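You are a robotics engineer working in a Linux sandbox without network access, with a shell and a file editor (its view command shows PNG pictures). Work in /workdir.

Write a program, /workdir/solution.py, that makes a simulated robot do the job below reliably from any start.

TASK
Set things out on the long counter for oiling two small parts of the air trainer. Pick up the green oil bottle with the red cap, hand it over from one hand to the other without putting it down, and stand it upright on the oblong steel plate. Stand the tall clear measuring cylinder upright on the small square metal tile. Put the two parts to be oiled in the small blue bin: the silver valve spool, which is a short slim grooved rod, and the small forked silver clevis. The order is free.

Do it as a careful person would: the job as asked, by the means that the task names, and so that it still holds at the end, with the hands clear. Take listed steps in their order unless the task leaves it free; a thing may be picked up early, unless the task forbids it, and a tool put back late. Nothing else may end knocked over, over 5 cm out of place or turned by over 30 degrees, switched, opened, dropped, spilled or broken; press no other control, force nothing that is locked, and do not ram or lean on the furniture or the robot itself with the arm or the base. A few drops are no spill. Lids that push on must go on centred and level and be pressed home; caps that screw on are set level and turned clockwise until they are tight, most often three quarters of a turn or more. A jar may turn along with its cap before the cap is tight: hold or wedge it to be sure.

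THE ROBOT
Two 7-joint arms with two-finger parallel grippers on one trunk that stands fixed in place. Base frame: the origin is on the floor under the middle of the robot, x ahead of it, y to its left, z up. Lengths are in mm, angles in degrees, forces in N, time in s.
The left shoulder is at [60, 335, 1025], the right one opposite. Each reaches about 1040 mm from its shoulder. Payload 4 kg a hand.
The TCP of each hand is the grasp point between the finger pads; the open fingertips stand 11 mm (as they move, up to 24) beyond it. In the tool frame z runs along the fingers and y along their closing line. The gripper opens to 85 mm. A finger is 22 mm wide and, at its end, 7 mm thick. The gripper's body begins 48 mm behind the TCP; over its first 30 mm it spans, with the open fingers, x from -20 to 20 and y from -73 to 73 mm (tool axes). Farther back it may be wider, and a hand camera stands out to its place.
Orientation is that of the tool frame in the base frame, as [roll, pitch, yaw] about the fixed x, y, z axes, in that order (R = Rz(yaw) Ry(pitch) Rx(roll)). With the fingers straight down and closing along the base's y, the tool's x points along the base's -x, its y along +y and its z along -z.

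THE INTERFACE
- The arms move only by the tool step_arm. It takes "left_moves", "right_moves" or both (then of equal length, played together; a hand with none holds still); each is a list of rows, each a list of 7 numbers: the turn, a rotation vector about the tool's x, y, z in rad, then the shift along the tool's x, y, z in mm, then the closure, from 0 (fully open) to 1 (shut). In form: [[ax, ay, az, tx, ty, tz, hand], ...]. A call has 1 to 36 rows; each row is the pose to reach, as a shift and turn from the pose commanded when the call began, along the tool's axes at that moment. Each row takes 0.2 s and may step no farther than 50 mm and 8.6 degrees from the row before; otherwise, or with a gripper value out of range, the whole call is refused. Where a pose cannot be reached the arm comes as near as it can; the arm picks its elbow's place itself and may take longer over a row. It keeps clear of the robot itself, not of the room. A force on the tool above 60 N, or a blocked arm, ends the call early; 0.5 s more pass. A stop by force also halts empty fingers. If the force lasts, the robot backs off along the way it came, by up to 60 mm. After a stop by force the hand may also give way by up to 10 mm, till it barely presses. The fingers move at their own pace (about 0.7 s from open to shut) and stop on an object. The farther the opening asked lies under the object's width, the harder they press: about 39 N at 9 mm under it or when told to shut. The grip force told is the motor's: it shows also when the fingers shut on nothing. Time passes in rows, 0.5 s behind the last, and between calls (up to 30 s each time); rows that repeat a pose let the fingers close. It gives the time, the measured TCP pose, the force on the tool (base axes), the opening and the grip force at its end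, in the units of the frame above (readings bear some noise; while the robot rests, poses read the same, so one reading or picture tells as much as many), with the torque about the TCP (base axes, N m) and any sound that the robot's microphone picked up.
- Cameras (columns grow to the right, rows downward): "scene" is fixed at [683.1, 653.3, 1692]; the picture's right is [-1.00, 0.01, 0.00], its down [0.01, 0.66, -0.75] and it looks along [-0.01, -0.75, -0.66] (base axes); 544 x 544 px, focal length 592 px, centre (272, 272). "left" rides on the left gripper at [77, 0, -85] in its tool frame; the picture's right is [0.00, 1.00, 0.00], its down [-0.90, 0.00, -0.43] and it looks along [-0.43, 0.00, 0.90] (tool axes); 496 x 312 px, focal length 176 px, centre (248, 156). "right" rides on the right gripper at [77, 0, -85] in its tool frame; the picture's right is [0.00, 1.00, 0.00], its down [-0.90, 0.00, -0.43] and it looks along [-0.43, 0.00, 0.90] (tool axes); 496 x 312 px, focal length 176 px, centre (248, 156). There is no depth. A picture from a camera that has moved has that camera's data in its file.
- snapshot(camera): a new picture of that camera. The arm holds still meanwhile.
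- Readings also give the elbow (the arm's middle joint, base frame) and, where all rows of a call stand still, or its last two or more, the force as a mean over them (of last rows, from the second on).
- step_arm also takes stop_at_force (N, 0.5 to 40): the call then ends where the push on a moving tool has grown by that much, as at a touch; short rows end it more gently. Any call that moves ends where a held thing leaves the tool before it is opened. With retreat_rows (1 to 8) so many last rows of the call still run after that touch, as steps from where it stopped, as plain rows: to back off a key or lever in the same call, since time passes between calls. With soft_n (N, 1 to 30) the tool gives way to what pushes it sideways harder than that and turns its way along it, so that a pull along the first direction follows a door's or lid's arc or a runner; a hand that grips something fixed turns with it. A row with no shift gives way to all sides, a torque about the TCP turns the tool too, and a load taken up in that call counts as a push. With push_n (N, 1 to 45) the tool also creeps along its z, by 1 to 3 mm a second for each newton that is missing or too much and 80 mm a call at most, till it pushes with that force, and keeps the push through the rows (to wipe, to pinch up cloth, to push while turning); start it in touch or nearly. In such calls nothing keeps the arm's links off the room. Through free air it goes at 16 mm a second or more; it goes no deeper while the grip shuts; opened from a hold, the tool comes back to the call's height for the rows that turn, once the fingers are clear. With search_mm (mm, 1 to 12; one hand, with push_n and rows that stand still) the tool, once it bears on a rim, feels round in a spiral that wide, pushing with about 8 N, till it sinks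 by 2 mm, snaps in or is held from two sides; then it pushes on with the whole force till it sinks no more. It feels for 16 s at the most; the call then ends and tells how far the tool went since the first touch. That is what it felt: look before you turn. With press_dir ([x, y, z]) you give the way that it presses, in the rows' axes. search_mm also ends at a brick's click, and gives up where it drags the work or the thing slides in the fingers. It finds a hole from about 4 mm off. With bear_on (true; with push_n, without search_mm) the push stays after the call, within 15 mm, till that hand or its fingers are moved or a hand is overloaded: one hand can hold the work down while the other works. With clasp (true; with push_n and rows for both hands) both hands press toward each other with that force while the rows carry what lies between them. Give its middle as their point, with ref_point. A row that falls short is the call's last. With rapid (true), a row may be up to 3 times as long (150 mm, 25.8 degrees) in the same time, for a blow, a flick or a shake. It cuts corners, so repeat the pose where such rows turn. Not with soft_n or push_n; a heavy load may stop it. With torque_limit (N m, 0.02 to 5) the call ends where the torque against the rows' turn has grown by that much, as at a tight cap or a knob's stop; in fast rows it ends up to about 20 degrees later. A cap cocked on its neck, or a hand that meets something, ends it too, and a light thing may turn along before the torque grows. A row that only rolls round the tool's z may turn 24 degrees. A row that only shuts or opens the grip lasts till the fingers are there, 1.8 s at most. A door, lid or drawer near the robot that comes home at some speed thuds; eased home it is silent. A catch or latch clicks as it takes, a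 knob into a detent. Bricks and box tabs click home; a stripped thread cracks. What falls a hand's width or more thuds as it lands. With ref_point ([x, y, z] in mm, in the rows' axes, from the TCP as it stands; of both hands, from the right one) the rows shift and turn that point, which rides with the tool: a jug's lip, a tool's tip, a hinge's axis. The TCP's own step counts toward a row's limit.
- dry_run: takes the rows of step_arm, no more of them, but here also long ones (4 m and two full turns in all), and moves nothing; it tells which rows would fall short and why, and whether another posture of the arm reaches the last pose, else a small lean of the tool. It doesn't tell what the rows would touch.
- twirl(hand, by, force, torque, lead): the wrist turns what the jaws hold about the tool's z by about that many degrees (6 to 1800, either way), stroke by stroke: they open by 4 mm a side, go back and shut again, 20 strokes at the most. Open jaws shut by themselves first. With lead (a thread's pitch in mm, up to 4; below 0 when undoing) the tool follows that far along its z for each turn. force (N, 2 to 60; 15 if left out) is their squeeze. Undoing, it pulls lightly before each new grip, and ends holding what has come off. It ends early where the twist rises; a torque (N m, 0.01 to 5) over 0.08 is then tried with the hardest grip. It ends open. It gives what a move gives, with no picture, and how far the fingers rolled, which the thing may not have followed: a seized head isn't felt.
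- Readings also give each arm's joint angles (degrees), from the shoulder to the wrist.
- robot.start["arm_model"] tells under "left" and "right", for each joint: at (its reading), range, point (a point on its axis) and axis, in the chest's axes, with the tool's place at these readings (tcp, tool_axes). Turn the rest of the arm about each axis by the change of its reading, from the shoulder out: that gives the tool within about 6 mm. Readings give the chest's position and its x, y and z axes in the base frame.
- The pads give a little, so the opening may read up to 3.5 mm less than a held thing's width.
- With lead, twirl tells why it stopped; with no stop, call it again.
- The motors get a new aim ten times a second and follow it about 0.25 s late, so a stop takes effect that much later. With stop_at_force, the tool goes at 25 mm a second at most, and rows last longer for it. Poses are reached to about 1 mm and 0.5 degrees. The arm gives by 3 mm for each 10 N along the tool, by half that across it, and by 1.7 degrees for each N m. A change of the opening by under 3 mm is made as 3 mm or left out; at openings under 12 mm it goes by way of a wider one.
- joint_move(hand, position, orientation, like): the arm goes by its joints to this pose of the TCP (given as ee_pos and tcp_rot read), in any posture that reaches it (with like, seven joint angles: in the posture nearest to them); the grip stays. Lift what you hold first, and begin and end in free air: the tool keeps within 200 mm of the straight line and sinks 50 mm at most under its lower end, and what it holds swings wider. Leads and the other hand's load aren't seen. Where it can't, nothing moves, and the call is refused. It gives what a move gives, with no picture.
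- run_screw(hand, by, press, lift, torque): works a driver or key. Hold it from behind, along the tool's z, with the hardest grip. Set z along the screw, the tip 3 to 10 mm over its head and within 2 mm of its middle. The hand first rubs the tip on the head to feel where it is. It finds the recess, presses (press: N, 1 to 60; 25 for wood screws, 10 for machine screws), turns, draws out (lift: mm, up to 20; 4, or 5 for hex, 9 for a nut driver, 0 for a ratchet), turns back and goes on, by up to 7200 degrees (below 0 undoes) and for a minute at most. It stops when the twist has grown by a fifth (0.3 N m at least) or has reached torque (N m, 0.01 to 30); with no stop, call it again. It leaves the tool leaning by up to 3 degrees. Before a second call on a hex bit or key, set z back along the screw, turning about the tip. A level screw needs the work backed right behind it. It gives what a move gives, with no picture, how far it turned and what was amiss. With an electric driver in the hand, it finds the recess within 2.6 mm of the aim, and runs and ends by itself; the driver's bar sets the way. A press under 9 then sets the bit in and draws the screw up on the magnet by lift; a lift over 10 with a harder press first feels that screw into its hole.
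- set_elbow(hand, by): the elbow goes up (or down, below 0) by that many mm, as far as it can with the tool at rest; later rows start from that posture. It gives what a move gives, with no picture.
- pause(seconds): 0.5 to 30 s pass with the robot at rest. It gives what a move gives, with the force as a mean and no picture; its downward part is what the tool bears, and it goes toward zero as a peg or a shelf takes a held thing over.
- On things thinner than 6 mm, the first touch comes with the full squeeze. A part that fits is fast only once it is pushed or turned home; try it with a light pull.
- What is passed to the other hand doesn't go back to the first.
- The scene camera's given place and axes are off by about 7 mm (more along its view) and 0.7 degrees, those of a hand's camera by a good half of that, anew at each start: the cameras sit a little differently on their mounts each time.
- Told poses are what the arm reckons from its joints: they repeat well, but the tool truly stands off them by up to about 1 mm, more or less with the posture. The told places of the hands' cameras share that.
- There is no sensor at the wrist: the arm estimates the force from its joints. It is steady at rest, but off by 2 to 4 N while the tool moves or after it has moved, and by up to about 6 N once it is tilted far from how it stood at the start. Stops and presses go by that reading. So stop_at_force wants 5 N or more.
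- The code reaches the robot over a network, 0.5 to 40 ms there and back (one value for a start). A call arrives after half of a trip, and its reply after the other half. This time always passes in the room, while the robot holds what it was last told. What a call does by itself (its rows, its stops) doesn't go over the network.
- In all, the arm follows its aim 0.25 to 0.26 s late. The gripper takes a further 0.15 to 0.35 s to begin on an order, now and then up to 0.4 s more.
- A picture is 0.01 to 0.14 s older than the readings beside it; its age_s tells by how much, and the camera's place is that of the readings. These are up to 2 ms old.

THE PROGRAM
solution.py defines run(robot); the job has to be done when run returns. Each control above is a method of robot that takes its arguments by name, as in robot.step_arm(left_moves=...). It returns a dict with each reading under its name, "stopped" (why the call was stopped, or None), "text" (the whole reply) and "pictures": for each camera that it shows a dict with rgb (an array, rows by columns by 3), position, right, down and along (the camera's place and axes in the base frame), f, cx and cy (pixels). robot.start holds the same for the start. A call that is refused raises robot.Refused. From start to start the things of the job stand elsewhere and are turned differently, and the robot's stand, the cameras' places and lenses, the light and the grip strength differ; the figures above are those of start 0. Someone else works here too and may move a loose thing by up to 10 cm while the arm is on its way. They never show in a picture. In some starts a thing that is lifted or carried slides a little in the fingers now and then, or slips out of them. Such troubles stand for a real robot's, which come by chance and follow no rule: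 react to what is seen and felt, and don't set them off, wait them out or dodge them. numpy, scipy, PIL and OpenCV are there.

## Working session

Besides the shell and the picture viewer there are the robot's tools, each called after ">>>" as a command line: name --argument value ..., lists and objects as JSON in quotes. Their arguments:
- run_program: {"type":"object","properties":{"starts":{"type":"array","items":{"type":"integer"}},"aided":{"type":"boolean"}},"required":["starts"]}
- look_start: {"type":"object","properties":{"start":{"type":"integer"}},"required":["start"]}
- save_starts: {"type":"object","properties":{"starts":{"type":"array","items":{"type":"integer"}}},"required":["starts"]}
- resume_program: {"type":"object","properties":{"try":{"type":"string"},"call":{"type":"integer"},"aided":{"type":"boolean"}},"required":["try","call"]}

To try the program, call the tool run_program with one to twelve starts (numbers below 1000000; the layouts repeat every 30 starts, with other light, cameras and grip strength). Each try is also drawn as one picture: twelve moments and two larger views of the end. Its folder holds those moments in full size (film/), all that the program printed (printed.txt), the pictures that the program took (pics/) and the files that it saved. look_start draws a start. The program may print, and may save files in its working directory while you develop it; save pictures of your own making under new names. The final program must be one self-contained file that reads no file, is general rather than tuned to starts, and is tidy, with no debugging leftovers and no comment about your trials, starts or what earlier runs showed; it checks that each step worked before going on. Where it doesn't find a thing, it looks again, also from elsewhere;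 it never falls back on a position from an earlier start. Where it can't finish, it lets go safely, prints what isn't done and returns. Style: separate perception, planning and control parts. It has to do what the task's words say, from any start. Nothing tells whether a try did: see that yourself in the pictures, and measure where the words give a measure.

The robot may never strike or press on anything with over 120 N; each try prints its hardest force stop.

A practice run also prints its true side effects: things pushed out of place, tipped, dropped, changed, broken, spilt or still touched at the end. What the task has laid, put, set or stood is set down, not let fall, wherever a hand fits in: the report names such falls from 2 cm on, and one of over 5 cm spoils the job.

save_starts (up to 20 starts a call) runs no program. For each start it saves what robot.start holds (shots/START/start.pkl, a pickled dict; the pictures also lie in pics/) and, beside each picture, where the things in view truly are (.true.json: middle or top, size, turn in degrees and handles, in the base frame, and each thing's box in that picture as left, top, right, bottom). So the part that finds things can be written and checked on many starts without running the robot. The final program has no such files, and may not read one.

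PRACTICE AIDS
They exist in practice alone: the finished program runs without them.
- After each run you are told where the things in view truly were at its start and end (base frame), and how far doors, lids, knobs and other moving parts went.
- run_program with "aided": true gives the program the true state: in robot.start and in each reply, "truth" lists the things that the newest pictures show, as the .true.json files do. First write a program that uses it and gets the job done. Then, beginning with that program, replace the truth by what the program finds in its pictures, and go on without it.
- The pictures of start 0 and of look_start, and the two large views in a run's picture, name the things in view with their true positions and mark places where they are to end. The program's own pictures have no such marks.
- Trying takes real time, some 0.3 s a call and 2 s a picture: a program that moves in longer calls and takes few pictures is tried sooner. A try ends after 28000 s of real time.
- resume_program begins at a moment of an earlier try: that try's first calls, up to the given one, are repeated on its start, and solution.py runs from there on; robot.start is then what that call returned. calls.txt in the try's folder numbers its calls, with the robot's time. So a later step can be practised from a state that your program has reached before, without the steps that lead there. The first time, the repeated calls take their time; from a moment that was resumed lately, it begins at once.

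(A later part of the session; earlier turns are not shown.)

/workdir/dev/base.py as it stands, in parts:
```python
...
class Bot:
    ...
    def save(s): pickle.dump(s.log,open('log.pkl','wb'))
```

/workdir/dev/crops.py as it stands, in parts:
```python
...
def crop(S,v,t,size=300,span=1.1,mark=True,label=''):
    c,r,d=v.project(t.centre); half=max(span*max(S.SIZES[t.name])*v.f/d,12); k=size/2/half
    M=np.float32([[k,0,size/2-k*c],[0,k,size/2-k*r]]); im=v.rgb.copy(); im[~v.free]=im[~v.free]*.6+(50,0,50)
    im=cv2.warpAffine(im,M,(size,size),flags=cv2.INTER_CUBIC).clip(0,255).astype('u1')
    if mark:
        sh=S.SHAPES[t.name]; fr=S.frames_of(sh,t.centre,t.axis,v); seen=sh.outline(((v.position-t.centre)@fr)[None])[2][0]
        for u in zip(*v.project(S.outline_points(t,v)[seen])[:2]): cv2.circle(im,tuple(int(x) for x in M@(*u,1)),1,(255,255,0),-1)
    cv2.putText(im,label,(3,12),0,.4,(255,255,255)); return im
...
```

View /workdir/runs/041_start241/film.png

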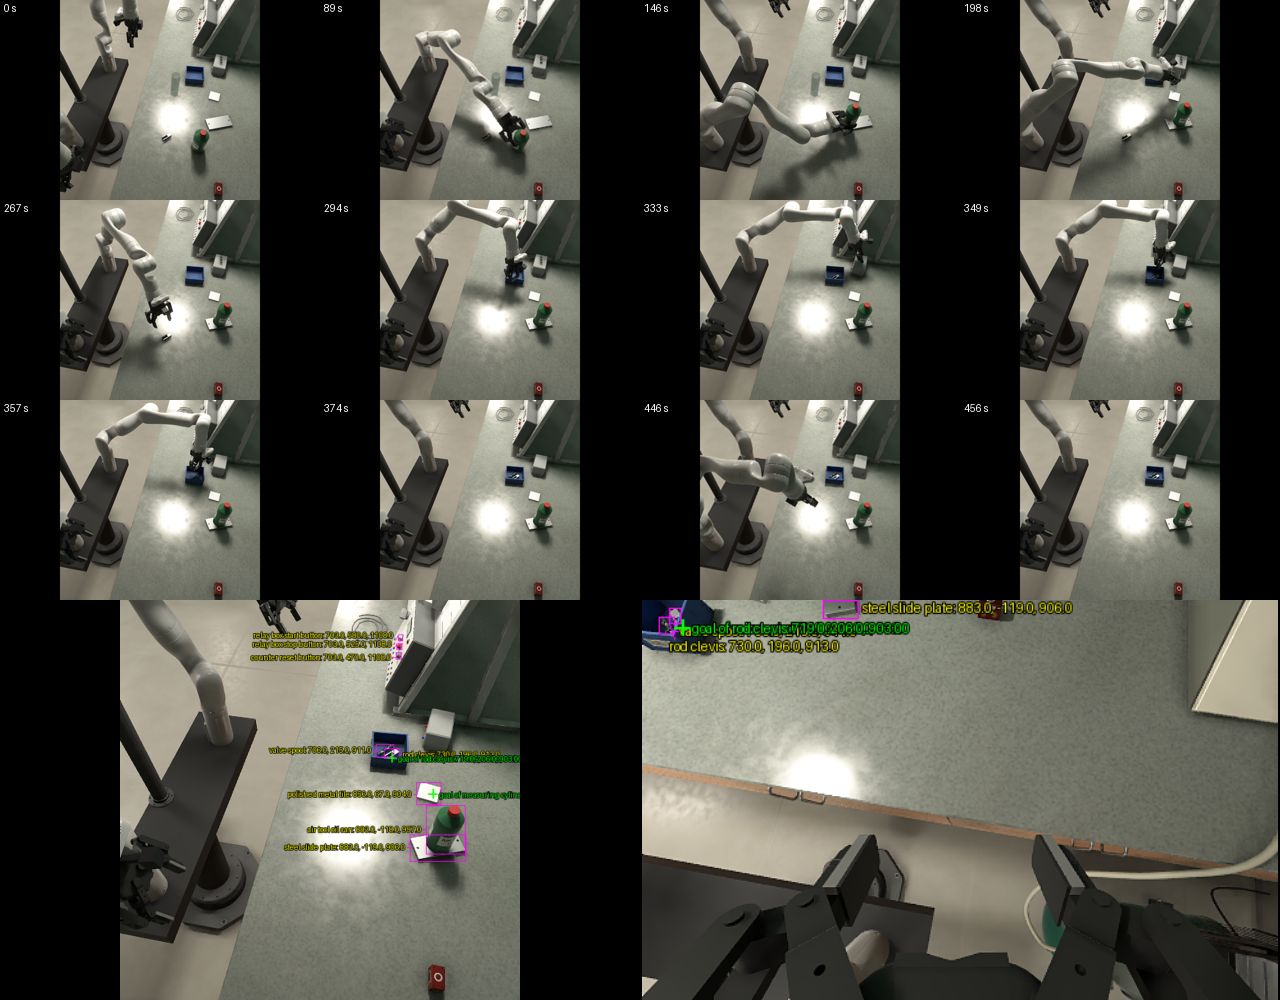

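```bash
cd /workdir/runs/041_start241; ls; cat printed.txt; wc -l calls.txt; head -c 1500 calls.txt; ls pics | grep png | tr '\n' ' '; cat ../../dev/tcps.py ../../dev/strip.py
```

```text
calls.txt
film
film.png
pics
printed.txt
solution.py
Not done: the cylinder isn't known to be set out on or in the tile.
355 calls.txt
1 9.9 s joint_move
2 10.0 s snapshot
3 11.8 s joint_move
4 11.8 s snapshot
5 15.3 s joint_move
6 15.4 s snapshot
7 18.8 s joint_move
8 18.9 s snapshot
9 27.5 s joint_move
10 27.6 s snapshot
11 29.9 s joint_move
12 29.9 s snapshot
13 33.5 s joint_move
14 33.6 s snapshot
15 36.8 s joint_move
16 36.8 s snapshot
17 36.8 s snapshot
18 69.1 s joint_move
19 69.2 s snapshot
20 69.2 s snapshot
21 69.3 s snapshot
22 73.3 s joint_move
23 73.3 s snapshot
24 73.3 s snapshot
25 73.4 s snapshot
26 76.6 s joint_move
27 76.6 s snapshot
28 76.7 s snapshot
29 76.7 s snapshot
30 78.7 s joint_move
31 78.7 s snapshot
32 78.8 s snapshot
33 78.8 s snapshot
34 82.8 s step_arm
35 82.8 s snapshot
36 82.9 s snapshot
37 82.9 s snapshot
38 85.5 s step_arm
39 87.0 s step_arm
40 88.6 s step_arm
41 90.7 s step_arm
42 92.2 s step_arm
43 92.9 s snapshot
44 93.0 s snapshot
45 93.0 s snapshot
46 96.4 s step_arm
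47 96.5 s snapshot
48 96.5 s snapshot
49 96.6 s snapshot
50 98.3 s step_arm
51 98.3 s snapshot
52 98.4 s snapshot
53 98.4 s snapshot
54 103.6 s joint_move
55 103.6 s snapshot
56 103.7 s snapshot
57 103.7 s snapshot
58 108.3 s joint_move
59 108.3 s snapshot
60 108.4 s snapshot
61 108.4 s snapshot
62 113.9 s joint_move
63 114.0 s snapshot
64 114.0 s snapshot
65 114.0 s snapshot
66 116.5 s joint_move
67 116.5 s snapshot
68 116.6 s snapshot
69 116.6 s snapshot
70 118.5 s joint_move
71 118.6 s snapshot
72 118.6 s snapshot
73 118.6 s snapshot
74 122.0 s step_arm
75 122.0 s snapshot
76 122.0 s snapshot
77 122.1 000_left.png 000_right.png 000_scene.png 003_left.png 005_left.png 008_left.png 010_left.png 013_right.png 015_right.png 018_right.png 020_right.png 021_scene.png 024_scene.png 025_left.png 026_right.png 028_scene.png 029_left.png 030_right.png 032_scene.png 033_left.png 034_right.png 036_scene.png 037_left.png 038_right.png 040_scene.png 041_left.png 042_right.png 049_scene.png 050_left.png 051_right.png 053_scene.png 054_left.png 055_right.png 057_scene.png 058_left.png 059_right.png 062_scene.png 063_left.png 064_right.png 066_scene.png 067_left.png 068_right.png 070_scene.png 071_left.png 072_right.png 074_scene.png 075_left.png 076_right.png 078_scene.png 079_left.png 080_right.png 082_scene.png 083_left.png 084_right.png 091_scene.png 092_left.png 093_right.png 098_scene.png 099_left.png 100_right.png 102_scene.png 103_left.png 104_right.png 106_scene.png 107_left.png 108_right.png 110_scene.png 111_left.png 112_right.png 114_scene.png 115_left.png 116_right.png 122_scene.png 123_left.png 124_right.png 127_scene.png 128_left.png 129_right.png 131_scene.png 132_left.png 133_right.png 135_scene.png 136_left.png 137_right.png 142_scene.png 143_left.png 144_right.png 146_scene.png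 147_left.png 148_right.png 150_scene.png 151_left.png 152_right.png 154_scene.png 155_left.png 156_right.png 158_scene.png 159_left.png 160_right.png 162_scene.png 163_left.png 164_right.png 170_scene.png 171_left.png 172_right.png 177_left.png 179_left.png 181_left.png 183_left.png 187_right.png 189_right.png 191_right.png 193_right.png 194_scene.png 198_scene.png 199_left.png 200_right.png 202_scene.png 203_left.png 204_right.png 206_scene.png 207_left.png 208_right.png 210_scene.png 211_left.png 212_right.png 217_scene.png 218_left.png 219_right.png 221_scene.png 222_left.png 223_right.png 225_scene.png 226_left.png 227_right.png 229_scene.png 230_left.png 231_right.png 233_scene.png 234_left.png 235_right.png 237_scene.png 238_left.png 239_right.png 241_scene.png 242_left.png 243_right.png 245_scene.png 246_left.png 247_right.png 249_scene.png 250_left.png 251_right.png 255_scene.png 256_left.png 257_right.png 260_scene.png 261_left.png 262_right.png 264_scene.png 265_left.png 266_right.png 271_scene.png 272_left.png 273_right.png 275_scene.png 276_left.png 277_right.png 279_scene.png 280_left.png 281_right.png 283_scene.png 284_left.png 285_right.png 287_scene.png 288_left.png 289_right.png 291_scene.png 292_left.png 293_right.png 295_scene.png 296_left.png 297_right.png 299_scene.png 300_left.png 301_right.png 303_scene.png 304_left.png 305_right.png 307_scene.png 308_left.png 309_right.png 311_scene.png 312_left.png 313_right.png 315_scene.png 316_left.png 317_right.png 321_scene.png 322_left.png 323_right.png 326_scene.png 327_left.png 328_right.png 331_left.png 333_left.png 335_left.png 337_left.png 340_right.png 342_right.png 344_right.png 346_right.png 347_scene.png 348_scene.png 349_left.png 350_right.png 352_left.png 354_left.png 356_left.png 358_left.png 360_right.png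 362_right.png 365_right.png 367_right.png 368_scene.png 369_scene.png 370_left.png 371_right.png import sys,glob,json,os,numpy as np
r='/workdir/runs/'+sys.argv[1]
def tcp(p):
    c=json.load(open(p)); R,D,A=(np.array(c[k]) for k in('right','down','along'))
    x=-0.90*D-0.43*A; z=-0.43*D+0.90*A
    return [int(v) for v in (*(np.array(c['position'])-77*x+85*z),np.degrees(np.arctan2(z[1],z[0])),np.degrees(np.arcsin(-z[2]/np.linalg.norm(z))))]
for f in sorted(glob.glob(r+'/pics/*_scene.json')):
    n=int(os.path.basename(f).split('_')[0]); l,rr=f'{r}/pics/{n+1:03d}_left.json',f'{r}/pics/{n+2:03d}_right.json'
    if os.path.exists(l) and os.path.exists(rr): print(n,tcp(l),tcp(rr))
import sys
from PIL import Image, ImageDraw
r=sys.argv[1]; ns=[int(a) for a in sys.argv[3:]]; cam=sys.argv[2]
off={'left':1,'right':2}[cam]
rows=[]
for n in ns:
    a=Image.open(f'/workdir/runs/{r}/pics/{n:03d}_scene.png').convert('RGB').resize((312,312))
    b=Image.open(f'/workdir/runs/{r}/pics/{n+off:03d}_{cam}.png').convert('RGB')
    t=Image.new('RGB',(312+496,312)); t.paste(a,(0,0)); t.paste(b,(312,0)); ImageDraw.Draw(t).text((4,4),str(n),fill=(255,255,0)); rows.append(t)
out=Image.new('RGB',(2*808,312*((len(rows)+1)//2)))
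for i,t in enumerate(rows): out.paste(t,(808*(i%2),312*(i//2)))
out.save('/workdir/dev/strip.png')
```

```bash
cd /workdir/dev; python3 tcps.py 041_start241 | sed -n 15,50p; sed -n 105,245p ../runs/041_start241/calls.txt | grep -v snapshot | tr '\n' ';'; python3 strip.py 041_start241 left 135 142 146 150 154 158 162 170 
```

```text
91 [648, -178, 1070, -50, 22] [700, -239, 983, 75, 18]
98 [359, 379, 1230, -15, 54] [700, -240, 984, 75, 18]
102 [360, 379, 1230, -15, 54] [778, -187, 984, 49, 18]
106 [360, 379, 1230, -15, 54] [817, -160, 986, 36, 17]
110 [360, 379, 1230, -15, 54] [846, -140, 985, 26, 18]
114 [360, 379, 1229, -15, 54] [882, -116, 985, 14, 18]
122 [360, 379, 1230, -15, 54] [805, -137, 973, 14, 17]
127 [360, 379, 1229, -15, 54] [607, -89, 1014, 22, 25]
131 [360, 379, 1230, -15, 54] [543, 2, 1039, 34, 31]
135 [360, 379, 1230, -15, 54] [579, 24, 1013, 34, 31]
142 [360, 379, 1230, -15, 54] [601, 44, 1023, 34, 31]
146 [359, 379, 1230, -15, 54] [654, 49, 1044, 34, 31]
150 [359, 379, 1230, -15, 54] [699, 54, 1077, 34, 31]
154 [360, 379, 1230, -15, 54] [787, 63, 1077, 33, 31]
158 [360, 379, 1230, -15, 54] [820, 68, 1078, 34, 32]
162 [359, 379, 1230, -15, 54] [862, 72, 1076, 34, 31]
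170 [360, 379, 1230, -15, 54] [802, 31, 1083, 33, 31]
198 [589, 217, 1169, -32, 60] [351, -499, 1230, 9, 54]
202 [616, -116, 1046, -43, 60] [351, -499, 1230, 9, 54]
206 [574, -226, 999, -47, 60] [351, -499, 1230, 9, 54]
210 [590, -245, 956, -48, 59] [351, -499, 1230, 9, 54]
217 [602, -256, 938, -46, 59] [351, -499, 1230, 10, 54]
221 [637, -132, 977, -44, 64] [351, -499, 1230, 10, 54]
225 [687, 49, 978, -42, 69] [351, -499, 1230, 10, 54]
229 [710, 128, 979, -41, 72] [351, -499, 1230, 10, 54]
233 [713, 140, 979, -42, 73] [351, -499, 1230, 10, 54]
237 [716, 150, 978, -41, 73] [351, -499, 1230, 10, 54]
241 [719, 162, 979, -41, 73] [351, -499, 1230, 10, 54]
245 [722, 174, 980, -40, 74] [351, -499, 1230, 10, 54]
249 [729, 196, 979, -40, 74] [351, -499, 1230, 10, 54]
255 [729, 197, 1005, -40, 74] [351, -499, 1230, 10, 54]
260 [834, 313, 1070, 0, 60] [351, -499, 1230, 10, 54]
264 [858, 320, 1027, 0, 59] [351, -499, 1230, 10, 54]
271 [875, 320, 1009, -1, 60] [351, -499, 1230, 10, 54]
275 [771, 299, 983, -19, 75] [351, -499, 1230, 10, 54]
279 [771, 300, 973, -20, 75] [351, -499, 1230, 10, 54]
108 155.2 s step_arm;109 159.0 s step_arm;110 161.5 s step_arm;111 163.7 s step_arm;115 168.4 s step_arm;116 170.4 s joint_move;120 173.4 s joint_move;124 177.3 s step_arm;128 180.7 s step_arm;129 182.2 s step_arm;130 183.8 s step_arm;131 185.1 s step_arm;135 188.6 s step_arm;139 192.1 s step_arm;143 195.1 s step_arm;147 197.7 s step_arm;151 200.5 s step_arm;155 204.2 s step_arm;156 208.2 s step_arm;157 209.9 s step_arm;158 212.1 s step_arm;162 216.5 s joint_move;163 219.0 s joint_move;164 224.2 s joint_move;166 226.1 s joint_move;168 229.7 s joint_move;170 233.2 s joint_move;172 234.3 s step_arm;173 237.4 s joint_move;175 239.6 s joint_move;177 243.3 s joint_move;179 246.5 s joint_move;182 257.1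 s step_arm;183 259.8 s joint_move;187 263.4 s joint_move;191 266.8 s joint_move;195 270.8 s step_arm;199 273.9 s step_arm;200 275.6 s step_arm;201 277.1 s step_arm;202 278.0 s step_arm;206 283.5 s step_arm;210 287.9 s step_arm;214 291.2 s step_arm;218 294.0 s step_arm;222 296.7 s step_arm;226 298.8 s step_arm;230 301.5 s step_arm;234 303.6 s step_arm;238 308.7 s step_arm;239 310.2 s step_arm;240 312.2 s step_arm;244 316.5 s step_arm;245 319.1 s joint_move;
```

View /workdir/dev/strip.png

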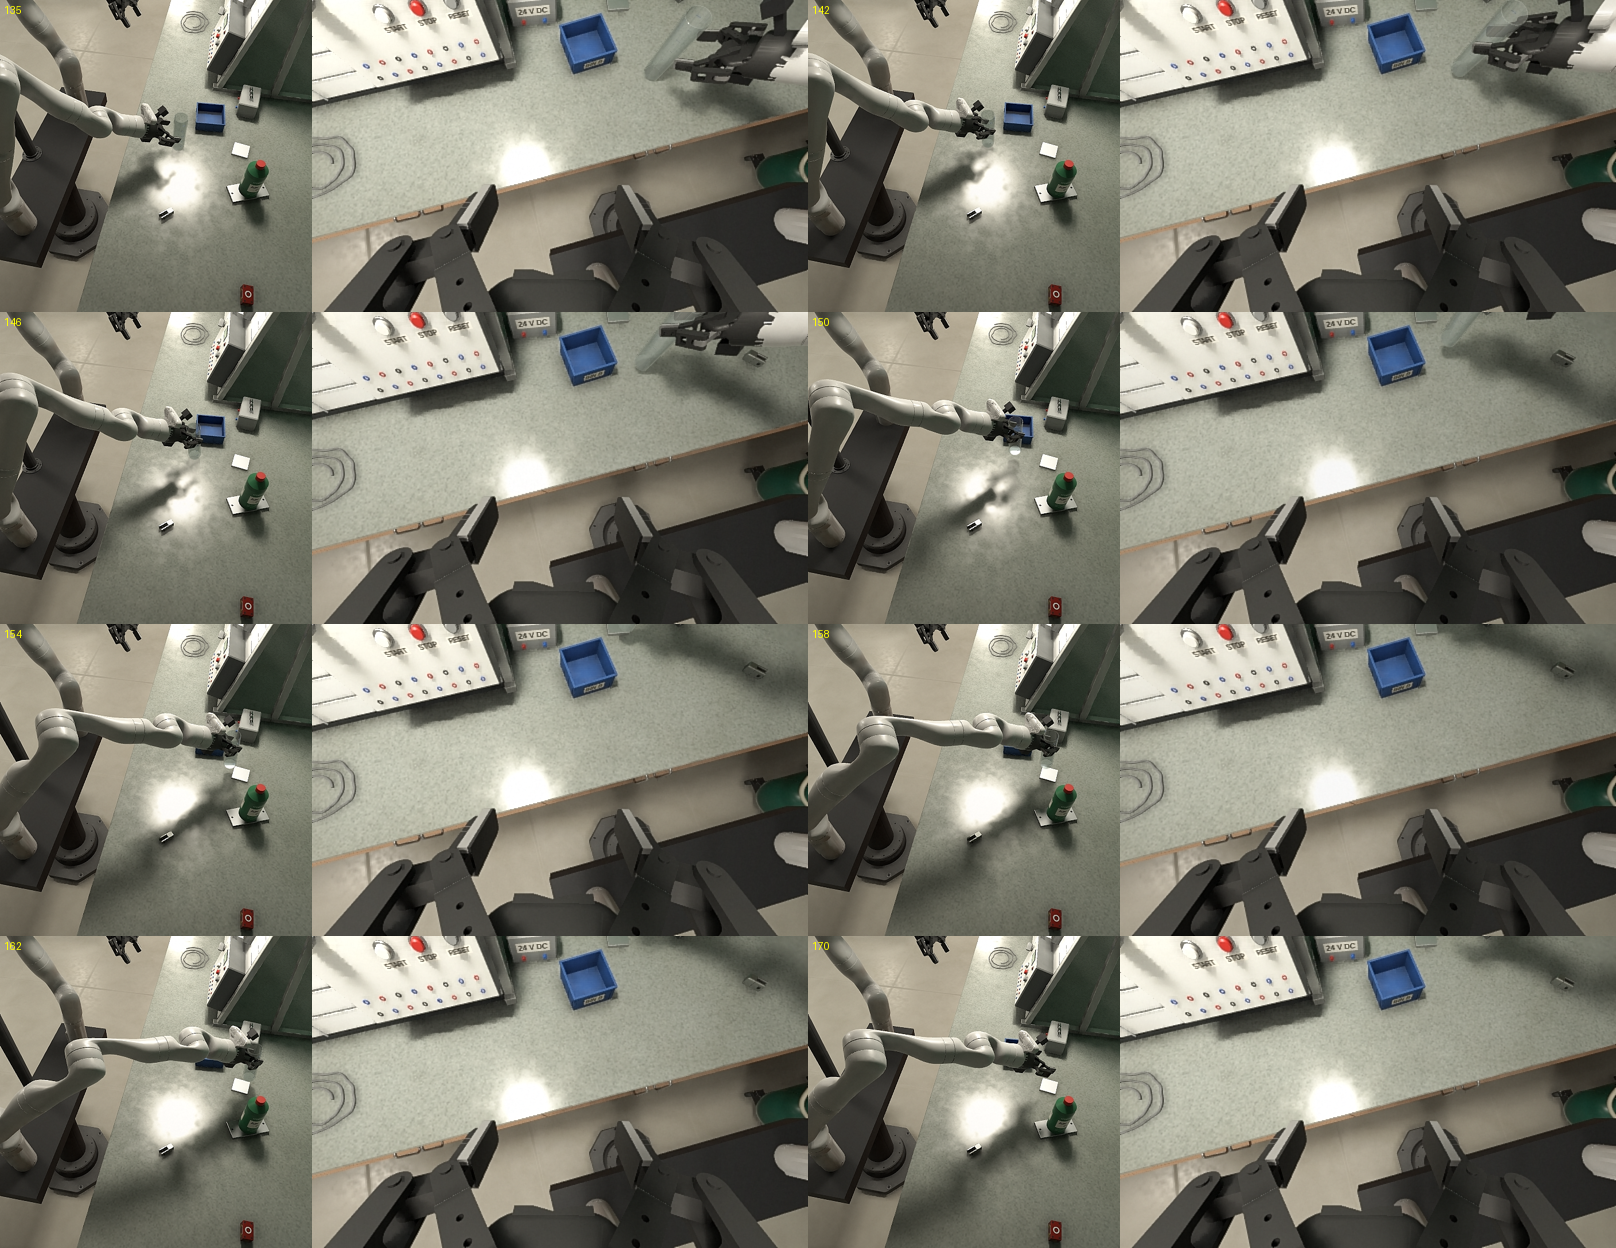

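```bash
cd /workdir/dev; wc -l parts/*; cat parts/30_control.py
```

```text
   183 parts/00_head.py
   282 parts/10_perception.py
   193 parts/15_search.py
   128 parts/17_world.py
   879 parts/20_planning.py
   483 parts/30_control.py
    66 parts/90_truth.py
     6 parts/91_survey.py
  2220 total
# --------------------------------------------------------------------------
# Control: the arms
# --------------------------------------------------------------------------

SQUEEZE = 11.0
SLACK_GRIP = 5.0
TOUCH_FORCE = 6.0
BUMP_FORCE = 12.0
MOST_ROWS = 36
REFUSED = "was refused a move"


class Setback(Exception):
    """A step didn't work out; the job gets the hands free, looks again and plans anew."""


class PoorHold(Setback):
    """A load sits so badly in the hand that it has to be put down and taken again."""


class Body:
    """The two arms: their readings, their loads and their elementary moves."""

    def __init__(self, robot):
        self.robot = robot
        self.reading = robot.start
        chest = np.array(robot.start["chest position"])
        self.arms = {hand: Arm(robot.start["arm_model"][hand], chest) for hand in HANDS}
        self.closure = dict.fromkeys(HANDS, 0.0)
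        self.held = dict.fromkeys(HANDS)

    def joints(self, hand):
        return np.array(self.reading[f"{hand}_joint angles"])

    def opening(self, hand):
        return min(self.reading[f"{hand}_opening"], FULL_OPENING)

    def tool(self, hand):
        axes = Rotation.from_euler("xyz", self.reading[f"{hand}_tcp_rot"], degrees=True).as_matrix()
        return np.array(self.reading[f"{hand}_ee_pos"]), axes

    def pose(self, hand):
        return pose_of(*self.tool(hand))

    def load(self, hand):
        return self.held[hand].thing_at(*self.tool(hand))

    def balls(self, hand, loaded=True):
        load = self.held[hand] if loaded else None
        return np.vstack(self.arms[hand].balls(self.joints(hand), self.opening(hand), load))

    def silhouette(self):
        """The balls of both arms without their loads."""
        return np.vstack([self.balls(hand, loaded=False) for hand in HANDS])

    def feels(self, hand, grip):
        """Whether the fingers stand as they do round that grip's thing. A small part won't stay in a slack grip."""
        slack = grip.name in PARTS and self.reading[f"{hand}_grasp_force"] < SLACK_GRIP
        return -6 < self.opening(hand) - grip.width < 5 and not slack

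    def call(self, control, **arguments):
        """Runs a control and gives the reason why it stopped early, if it did."""
        try:
            self.reading = control(**arguments)
        except self.robot.Refused as refusal:
            return f"{REFUSED}: {refusal}"
        return self.reading["stopped"]

    def glide_through(self, hand, poses, feel=None):
        """Moves the tool through poses, one a row; with feel, only until it meets that force."""
        for first in range(0, len(poses), MOST_ROWS):
            some, (position, axes) = poses[first:first + MOST_ROWS], self.tool(hand)
            turns = Rotation.from_matrix(axes.T @ tool_axes(some[:, 3], some[:, 4])).as_rotvec()
            rows = np.column_stack([turns, (some[:, :3] - position) @ axes, np.full(len(some), self.closure[hand])])
            options = {"stop_at_force": feel} if feel else {}
            stopped = self.call(self.robot.step_arm, **{f"{hand}_moves": rows.tolist()}, **options)
            if stopped:
                return stopped
        return None

    def glide(self, hand, pose, step=12.0, feel=None):
        start = self.pose(hand)
        return self.glide_through(hand, between(start, start + pose_change(start, pose), step), feel)

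    def swing(self, hand, leg):
        angles = Rotation.from_matrix(leg.axes).as_euler("xyz", degrees=True)
        return self.call(self.robot.joint_move, hand=hand, position=leg.position.tolist(),
                         orientation=angles.tolist(), like=leg.joints.tolist())

    def set_opening(self, hand, opening):
        closure = float(np.clip(1 - opening / FULL_OPENING, 0, 1))
        if closure != self.closure[hand]:
            self.closure[hand] = closure
            self.call(self.robot.step_arm, **{f"{hand}_moves": [[0, 0, 0, 0, 0, 0, closure]] * 3})


# --------------------------------------------------------------------------
# Control: the job
# --------------------------------------------------------------------------

LOOKOUTS = (
    {"left": ((430, 150, 1250, 0, 65), (670, 130, 1220, -8, 55), (560, 10, 1210, -65, 62)),
     "right": ((430, -430, 1250, 0, 65), (620, -470, 1230, -10, 50), (580, -230, 1210, 65, 62))},
    {"left": ((470, 260, 1150, -20, 75), (770, 200, 1150, -5, 55), (700, -40, 1150, -30, 55)),
     "right": ((450, -150, 1150, 25, 75), (760, -300, 1150, 0, 55), (560, -600, 1150, -25, 70))},
)
MOST_ROUNDS = 30
MOST_STAGES = 45
MOST_LEGS = 15
TRIES = 3
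DEEPEST_SINK = 60.0
POSTURE_TOLERANCE = 15.0


class Job:
    """Does the four transfers, looking before, during and after each step."""

    def __init__(self, robot):
        self.body = Body(robot)
        self.world = World(View("scene", robot.start["pictures"]["scene"], self.body.silhouette()))
        self.giver = None
        self.keeper = None
        self.failures = []
        self.ways_out = {}
        self.second_thoughts = 2

    @property
    def planner(self):
        return Planner(self.body.arms, self.world.things, self.giver, self.keeper, self.failures)

    def space(self, hand, blind=False):
        return Space(self.body.arms[hand], self.world.things, self.body.balls(OTHER[hand]), blind)

    # Looking

    def snap(self, camera):
        picture = self.body.robot.snapshot(camera=camera)["pictures"][camera]
        return self.world.view(camera, picture, self.body.silhouette())

    def look(self, heeded=None):
        """Brings the things and the loads up to date, and tells whether a plan has to be made anew."""
        body, views = self.body, [self.snap(camera) for camera in CAMERAS]
        changed, loads = False, {}
        for hand, grip in body.held.items():
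            if grip:
                load, (position, axes) = body.load(hand), body.tool(hand)
                loads[grip.name] = seen = seen_in_hand(load, axes[:, 1], views) if grip.name in PROFILES else load
                if seen is not load:
                    body.held[hand], changed = grip.holding(seen.centre, position, axes), True
        return self.world.update(views, loads, heeded) or changed

    def survey(self):
        """Looks from several places for the things that aren't known, and from others if that isn't enough."""
        views = []
        for lookouts in LOOKOUTS:
            missing = [name for name in SIZES if name not in self.world.things]
            if not missing:
                return
            for hand in HANDS if self.world.things else ():
                with suppress(Setback):
                    self.park(hand)
            for hand in HANDS:
                self.body.set_opening(hand, FULL_OPENING)
                for pose in (*lookouts[hand], PARKED[hand]):
                    with suppress(Setback):
                        self.travel(hand, np.array(pose, float), blind=True)
                        views.append(self.snap(hand))
            views.append(self.snap("scene"))
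            doubted = BYSTANDERS if lookouts is LOOKOUTS[-1] else ()
            self.world.find([name for name in SIZES if name in (*missing, *doubted)], views)

    # Moving

    def check(self, hand, stopped=None):
        """Raises a setback if a hand has lost its load or a move was cut short."""
        for holder, grip in self.body.held.items():
            if grip and not self.body.feels(holder, grip):
                self.body.held[holder] = None
                opening = FULL_OPENING if grip.name in PROFILES else grip.width + BIN_PLAY
                self.ways_out.setdefault(holder, (opening, raised(self.body.pose(holder), 130)))
                raise Setback(f"the {holder} hand has no hold of the {grip.name}")
        if stopped:
            raise Setback(f"the {hand} hand {stopped}")

    def travel(self, hand, pose, blind=False, watch=None):
        """Takes an empty hand to a pose through free air; calls watch at the halts on the way."""
        body, barred, legs = self.body, [], []
        for _ in range(MOST_LEGS):
            legs = legs or self.space(hand, blind).legs(body.joints(hand), pose, body.opening(hand), barred, watch)
            if not legs:
                break
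            leg = legs.pop(0)
            stopped = body.swing(hand, leg)
            if stopped and stopped.startswith(REFUSED):
                barred, legs = [*barred, leg.bound_for], []
                continue
            self.check(hand, stopped)
            if not legs:
                return
            if watch and watch():
                legs = []
        raise Setback(f"the {hand} hand has no free way")

    def park(self, hand):
        if length(pose_change(self.body.pose(hand), PARKED[hand])) > 10:
            self.travel(hand, PARKED[hand])

    def withdraw(self, hand):
        """Opens a hand and takes it out by the way that was noted for it."""
        if hand in self.ways_out:
            opening, pose = self.ways_out.pop(hand)
            self.body.held[hand] = None
            self.body.set_opening(hand, opening)
            if self.body.glide(hand, pose):
                self.body.glide(hand, pose, 4.0, BUMP_FORCE)

    def way(self, hand, aim, support):
        """The choice of aim that the load can be hauled to, and the poses on the way there."""
        grip, start = self.body.held[hand], self.body.pose(hand)
        for _ in range(2 * TRIES):
            choice = (support is None or support in self.world.things) and aim(grip, start)
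            if not choice:
                break
            goal = grip.hovering(choice.pose)
            on_the_way_down = np.array([*goal[:2], np.clip(start[2], choice.pose[2], goal[2]), *goal[3:]])
            if length(pose_change(start, on_the_way_down)) < 4:
                return choice, ()
            poses = self.space(hand).haul(self.body.joints(hand), start, goal, grip, support)
            if poses is not None:
                return choice, poses
            self.failures.append((hand, choice.pose))
        raise Setback(f"the {hand} hand has no free way for the {grip.name}")

    def carry(self, hand, aim, support=None, fussy=True):
        """Takes a load in stages to just over the pose that aim chooses, and gives that choice."""
        body, poses = self.body, None
        for _ in range(MOST_STAGES):
            if self.look(support) or poses is None:
                if fussy and body.held[hand].precarious:
                    raise PoorHold(f"the load has slid too far in the {hand} hand")
                choice, poses = self.way(hand, aim, support)
            if not len(poses):
                if support and not self.world.confirm(support):
                    raise Setback(f"the {support} isn't seen from close by")
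                return choice
            stage, poses = np.split(poses, [self.space(hand).stage(poses, choice.grip)])
            expected = body.arms[hand].follow(body.joints(hand), stage[None])[0, -1]
            self.check(hand, body.glide_through(hand, stage))
            if length((body.pose(hand) - stage[-1])[:3]) > 10:
                self.fail(choice, "falls short")
            if abs(body.joints(hand) - expected).max() > POSTURE_TOLERANCE:
                poses = None
        raise Setback(f"the {hand} hand doesn't get there")

    def fail(self, choice, how):
        self.failures.append((choice.hand, choice.pose))
        raise Setback(f"the {choice.hand} hand {how} with the {choice.grip.name}")

    # Skills

    def grasp(self, choice, locate):
        """Comes up to a thing, correcting by what locate gives after each look, and shuts the fingers on it."""
        body, hand, grip = self.body, choice.hand, choice.grip
        planned, door = locate(), backed_off(choice.pose, APPROACH)

        def aim():
            thing = locate()
            turn = 0 if thing.standing else wrap(thing.yaw - planned.yaw, 180)
            if length(thing.centre - planned.centre) > 9 or abs(turn) > 12:
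                raise Setback(f"the {grip.name} isn't where it was")
            return grip.poses(thing.centre, choice.pose[3] + turn, choice.pose[4])

        def watch():
            changed = self.look()
            aim()
            return changed

        body.set_opening(hand, grip.opening)
        try:
            self.travel(hand, door, watch=watch)
        except Setback:
            self.failures.append((hand, choice.pose))
            raise
        for distance in (35, 0):
            self.look()
            pose = backed_off(aim(), distance)
            if grip.name in self.world.things and not self.world.confirm(grip.name):
                raise Setback(f"the {grip.name} isn't seen from close by")
            self.ways_out[hand] = grip.opening, door
            body.glide(hand, pose, 8.0, BUMP_FORCE)
            self.check(hand)
            if length((body.pose(hand) - pose)[:3]) > 4:
                self.fail(choice, "can't get at its place")
        body.set_opening(hand, grip.width + 5)
        body.set_opening(hand, grip.width - SQUEEZE)
        if not body.feels(hand, grip):
            if body.opening(hand) < grip.width - SQUEEZE + 3:
                self.world.forget(grip.name)
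            self.fail(choice, "has missed its grip")
        body.held[hand] = grip.holding(locate().centre, *body.tool(hand))

    def pick_up(self, choice):
        hand, name = choice.hand, choice.grip.name
        self.park(OTHER[hand])
        self.grasp(choice, lambda: self.world.things[name])
        draw = self.planner.draw(hand, self.world.things[name])
        del self.world.things[name], self.ways_out[hand]
        pose = self.body.pose(hand) + draw
        if length(draw) > 0:
            self.check(hand, self.body.glide(hand, pose, 4.0))
        self.check(hand, self.body.glide(hand, raised(pose, choice.grip.lift), 7.0))

    def hand_over(self, take):
        """The giver offers the bottle over the counter, and lets go once the other hand holds it."""
        body, giver, receiver = self.body, take.hand, OTHER[take.hand]
        self.giver = giver
        meeting = self.planner.meeting(take, body.pose(giver))
        if not meeting:
            self.fail(take, "finds no place to meet the other")
        self.carry(giver, lambda grip, _: meeting.adapted_to(grip))
        choice = self.planner.take_over(receiver, body.held[giver], body.load(giver), body.balls(giver, loaded=False))
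        if not choice:
            self.fail(meeting, "leaves the other no room")
        self.grasp(choice, lambda: body.load(giver))
        del self.ways_out[receiver]
        self.ways_out[giver] = FULL_OPENING, backed_off(body.pose(giver), APPROACH)
        self.withdraw(giver)
        self.check(receiver)
        self.look()
        if body.load(receiver).foot < COUNTER + 3:
            raise Setback("the bottle has sunk onto the counter")
        self.keeper = receiver

    def set_down(self, choice):
        """Sinks a load until it rests, lets go and backs off."""
        body, hand, pose = self.body, choice.hand, choice.pose.copy()
        surface = pose[2] - choice.grip.hang(pose[4])
        for _ in range(TRIES):
            before = body.pose(hand)[2]
            if before < pose[2] + 12 or not body.glide(hand, raised(pose, 11), 4.0, TOUCH_FORCE):
                body.glide(hand, raised(pose, -DEEPEST_SINK), 1.0, TOUCH_FORCE)
            self.check(hand)
            height = body.pose(hand)[2]
            if height > pose[2] + 4:
                self.look()
                pose[2] = surface + body.held[hand].hang(pose[4])
            borne_again = height > before - 1.5
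            if height < pose[2] + (LEAST_SLIDE + 3 if borne_again else 4):
                return self.release(hand, surface, choice.grip.opening, backed_off(body.pose(hand), APPROACH))
        return self.fail(choice, "meets something on the way down")

    def release(self, hand, surface, opening, way_out):
        load = self.body.load(hand)
        self.ways_out[hand] = opening, way_out
        self.withdraw(hand)
        self.world.things[load.name] = come_to_rest(load, surface)
        self.look()
        self.world.confirm(load.name)

    def stand_on_goal(self, hand):
        goal = GOALS[self.body.held[hand].name]
        self.set_down(self.carry(hand, lambda grip, start: self.planner.onto_goal(hand, grip, start[3]), goal))

    def lay_in_bin(self, hand):
        body, box = self.body, self.world.things.get("bin")

        def aim(grip, start):
            centre = body.load(hand).centre
            if self.world.things["bin"] is not box and self.world.things["bin"].gap_to(centre) > -10:
                body.held[hand] = grip.holding(centre - LEAST_SLIDE * UP, *body.tool(hand))
                raise PoorHold(f"the bin has moved, so the {grip.name} may hang lower than reckoned")
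            return self.planner.into_bin(hand, grip, start[3])

        choice = self.carry(hand, aim, "bin")
        body.glide(hand, raised(choice.pose, -1), 3.0, TOUCH_FORCE)
        self.check(hand)
        floor = self.world.things["bin"].seat
        if body.pose(hand)[2] > max(choice.pose[2] + 4, floor + choice.grip.hang(choice.pose[4]) + 17):
            body.glide(hand, choice.grip.hovering(choice.pose), 8.0)
            self.fail(choice, "meets something in the bin")
        self.release(hand, floor, choice.grip.width + BIN_PLAY, raised(choice.pose, OVER_BIN))

    def put_aside(self, hand, place=None):
        """Leaves a load on bare counter: at a place, or as near as can be."""
        def aim(grip, start):
            planner = self.planner
            return planner.stand(hand, grip, place, start[3]) if place else planner.put_aside(hand, grip, start)

        self.set_down(self.carry(hand, aim, fussy=False))

    def insist(self, hand, action, *arguments):
        """Does something with a load, and again after a setback while the hand still holds it."""
        for tries_left in reversed(range(TRIES)):
            try:
                return action(*arguments)
            except Setback as setback:
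                if isinstance(setback, PoorHold) or not (tries_left and self.body.held[hand]):
                    raise
                print(f"Trying again: {setback}.")
                self.withdraw(OTHER[hand])

    def transfer(self, choice):
        hand, name = choice.hand, choice.grip.name
        self.pick_up(choice)
        if choice.aside:
            return self.put_aside(hand, choice.aside if choice.aside.standing else None)
        if choice.leave.hand != hand:
            self.insist(hand, self.hand_over, choice)
            self.park(hand)
            hand = OTHER[hand]
        return self.insist(hand, self.lay_in_bin if name in PARTS else self.stand_on_goal, hand)

    # The whole

    def undone(self):
        things = self.world.things
        return [name for name in GOALS if not in_place(name, things) or (name == "bottle" and not self.keeper)]

    def get_free(self):
        """Leaves any load in a safe place and takes both hands out from among the things."""
        for hand in list(self.ways_out):
            self.withdraw(hand)
        for hand in HANDS:
            if self.body.held[hand]:
                try:
                    self.park(OTHER[hand])
                    self.insist(hand, self.put_aside, hand)
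                except Setback:
                    self.let_down(hand)

    def let_down(self, hand):
        """Sinks a load straight down until it meets something, and lets go there."""
        body = self.body
        if body.held[hand]:
            pose = body.pose(hand)
            pose[2] = COUNTER + body.held[hand].hang(pose[4]) - 10
            body.glide(hand, pose, 2.0, TOUCH_FORCE)
            self.ways_out[hand] = body.held[hand].opening, backed_off(body.pose(hand), APPROACH)
        self.withdraw(hand)

    def round(self):
        """Does the next open step, or checks the result; tells whether there is nothing left to do."""
        if any(name not in self.world.things for name in (*GOALS, *GOALS.values())):
            self.survey()
        names = [name for name in self.undone() if {name, GOALS[name]} <= set(self.world.things)]
        choice = names and self.planner.next_take(names)
        if choice:
            self.transfer(choice)
            return False
        undone = self.undone()
        for hand in HANDS:
            self.park(hand)
        self.look()
        for name in GOALS:
            self.world.confirm(name)
        if undone and self.second_thoughts:
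            self.second_thoughts -= 1
            for name in undone:
                self.world.forget(name)
            return False
        return self.undone() == undone

    def do(self):
        for _ in range(MOST_ROUNDS):
            try:
                if self.round():
                    break
            except Setback as setback:
                print(f"Planning anew: {setback}.")
                self.get_free()
                self.look()


def run(robot):
    job = Job(robot)
    try:
        job.do()
    except Exception as error:
        print(f"Giving up: {error!r}.")
        for hand in HANDS:
            job.let_down(hand)
    for name in job.undone():
        print(f"Not done: the {name} isn't known to be set out on or in the {GOALS[name]}.")
```

```bash
cd /workdir/dev; python3 - <<'E'
from PIL import Image, ImageDraw
r='/workdir/runs/041_start241/pics/'
ns=[135,142,146,150,154,158,162,170]
out=Image.new('RGB',(2*(420+496),4*312))
for i,n in enumerate(ns):
    a=Image.open(f'{r}{n:03d}_scene.png').convert('RGB').crop((270,170,510,348)).resize((420,312),Image.LANCZOS)
    b=Image.open(f'{r}{n+2:03d}_right.png').convert('RGB')
    t=Image.new('RGB',(916,312)); t.paste(a,(0,0)); t.paste(b,(420,0)); ImageDraw.Draw(t).text((4,4),str(n),fill=(255,255,0))
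    out.paste(t,(916*(i%2),312*(i//2)))
out.save('strip.png')
E
cat ../runs/041_start241/pics/164_right.json; ls ../runs/041_start241/film
```

```text
{"position": [836.2, 54.9, 1186.5], "right": [0.565, -0.8251, 0.0018], "down": [-0.6948, -0.4769, -0.5382], "along": [0.445, 0.3029, -0.8427], "f": 176.0, "cx": 248.0, "cy": 156.0, "age_s": 0.04}00_0s.png
01_89s.png
02_146s.png
03_198s.png
04_267s.png
05_294s.png
06_333s.png
07_349s.png
08_357s.png
09_374s.png
10_446s.png
11_456s.png
```

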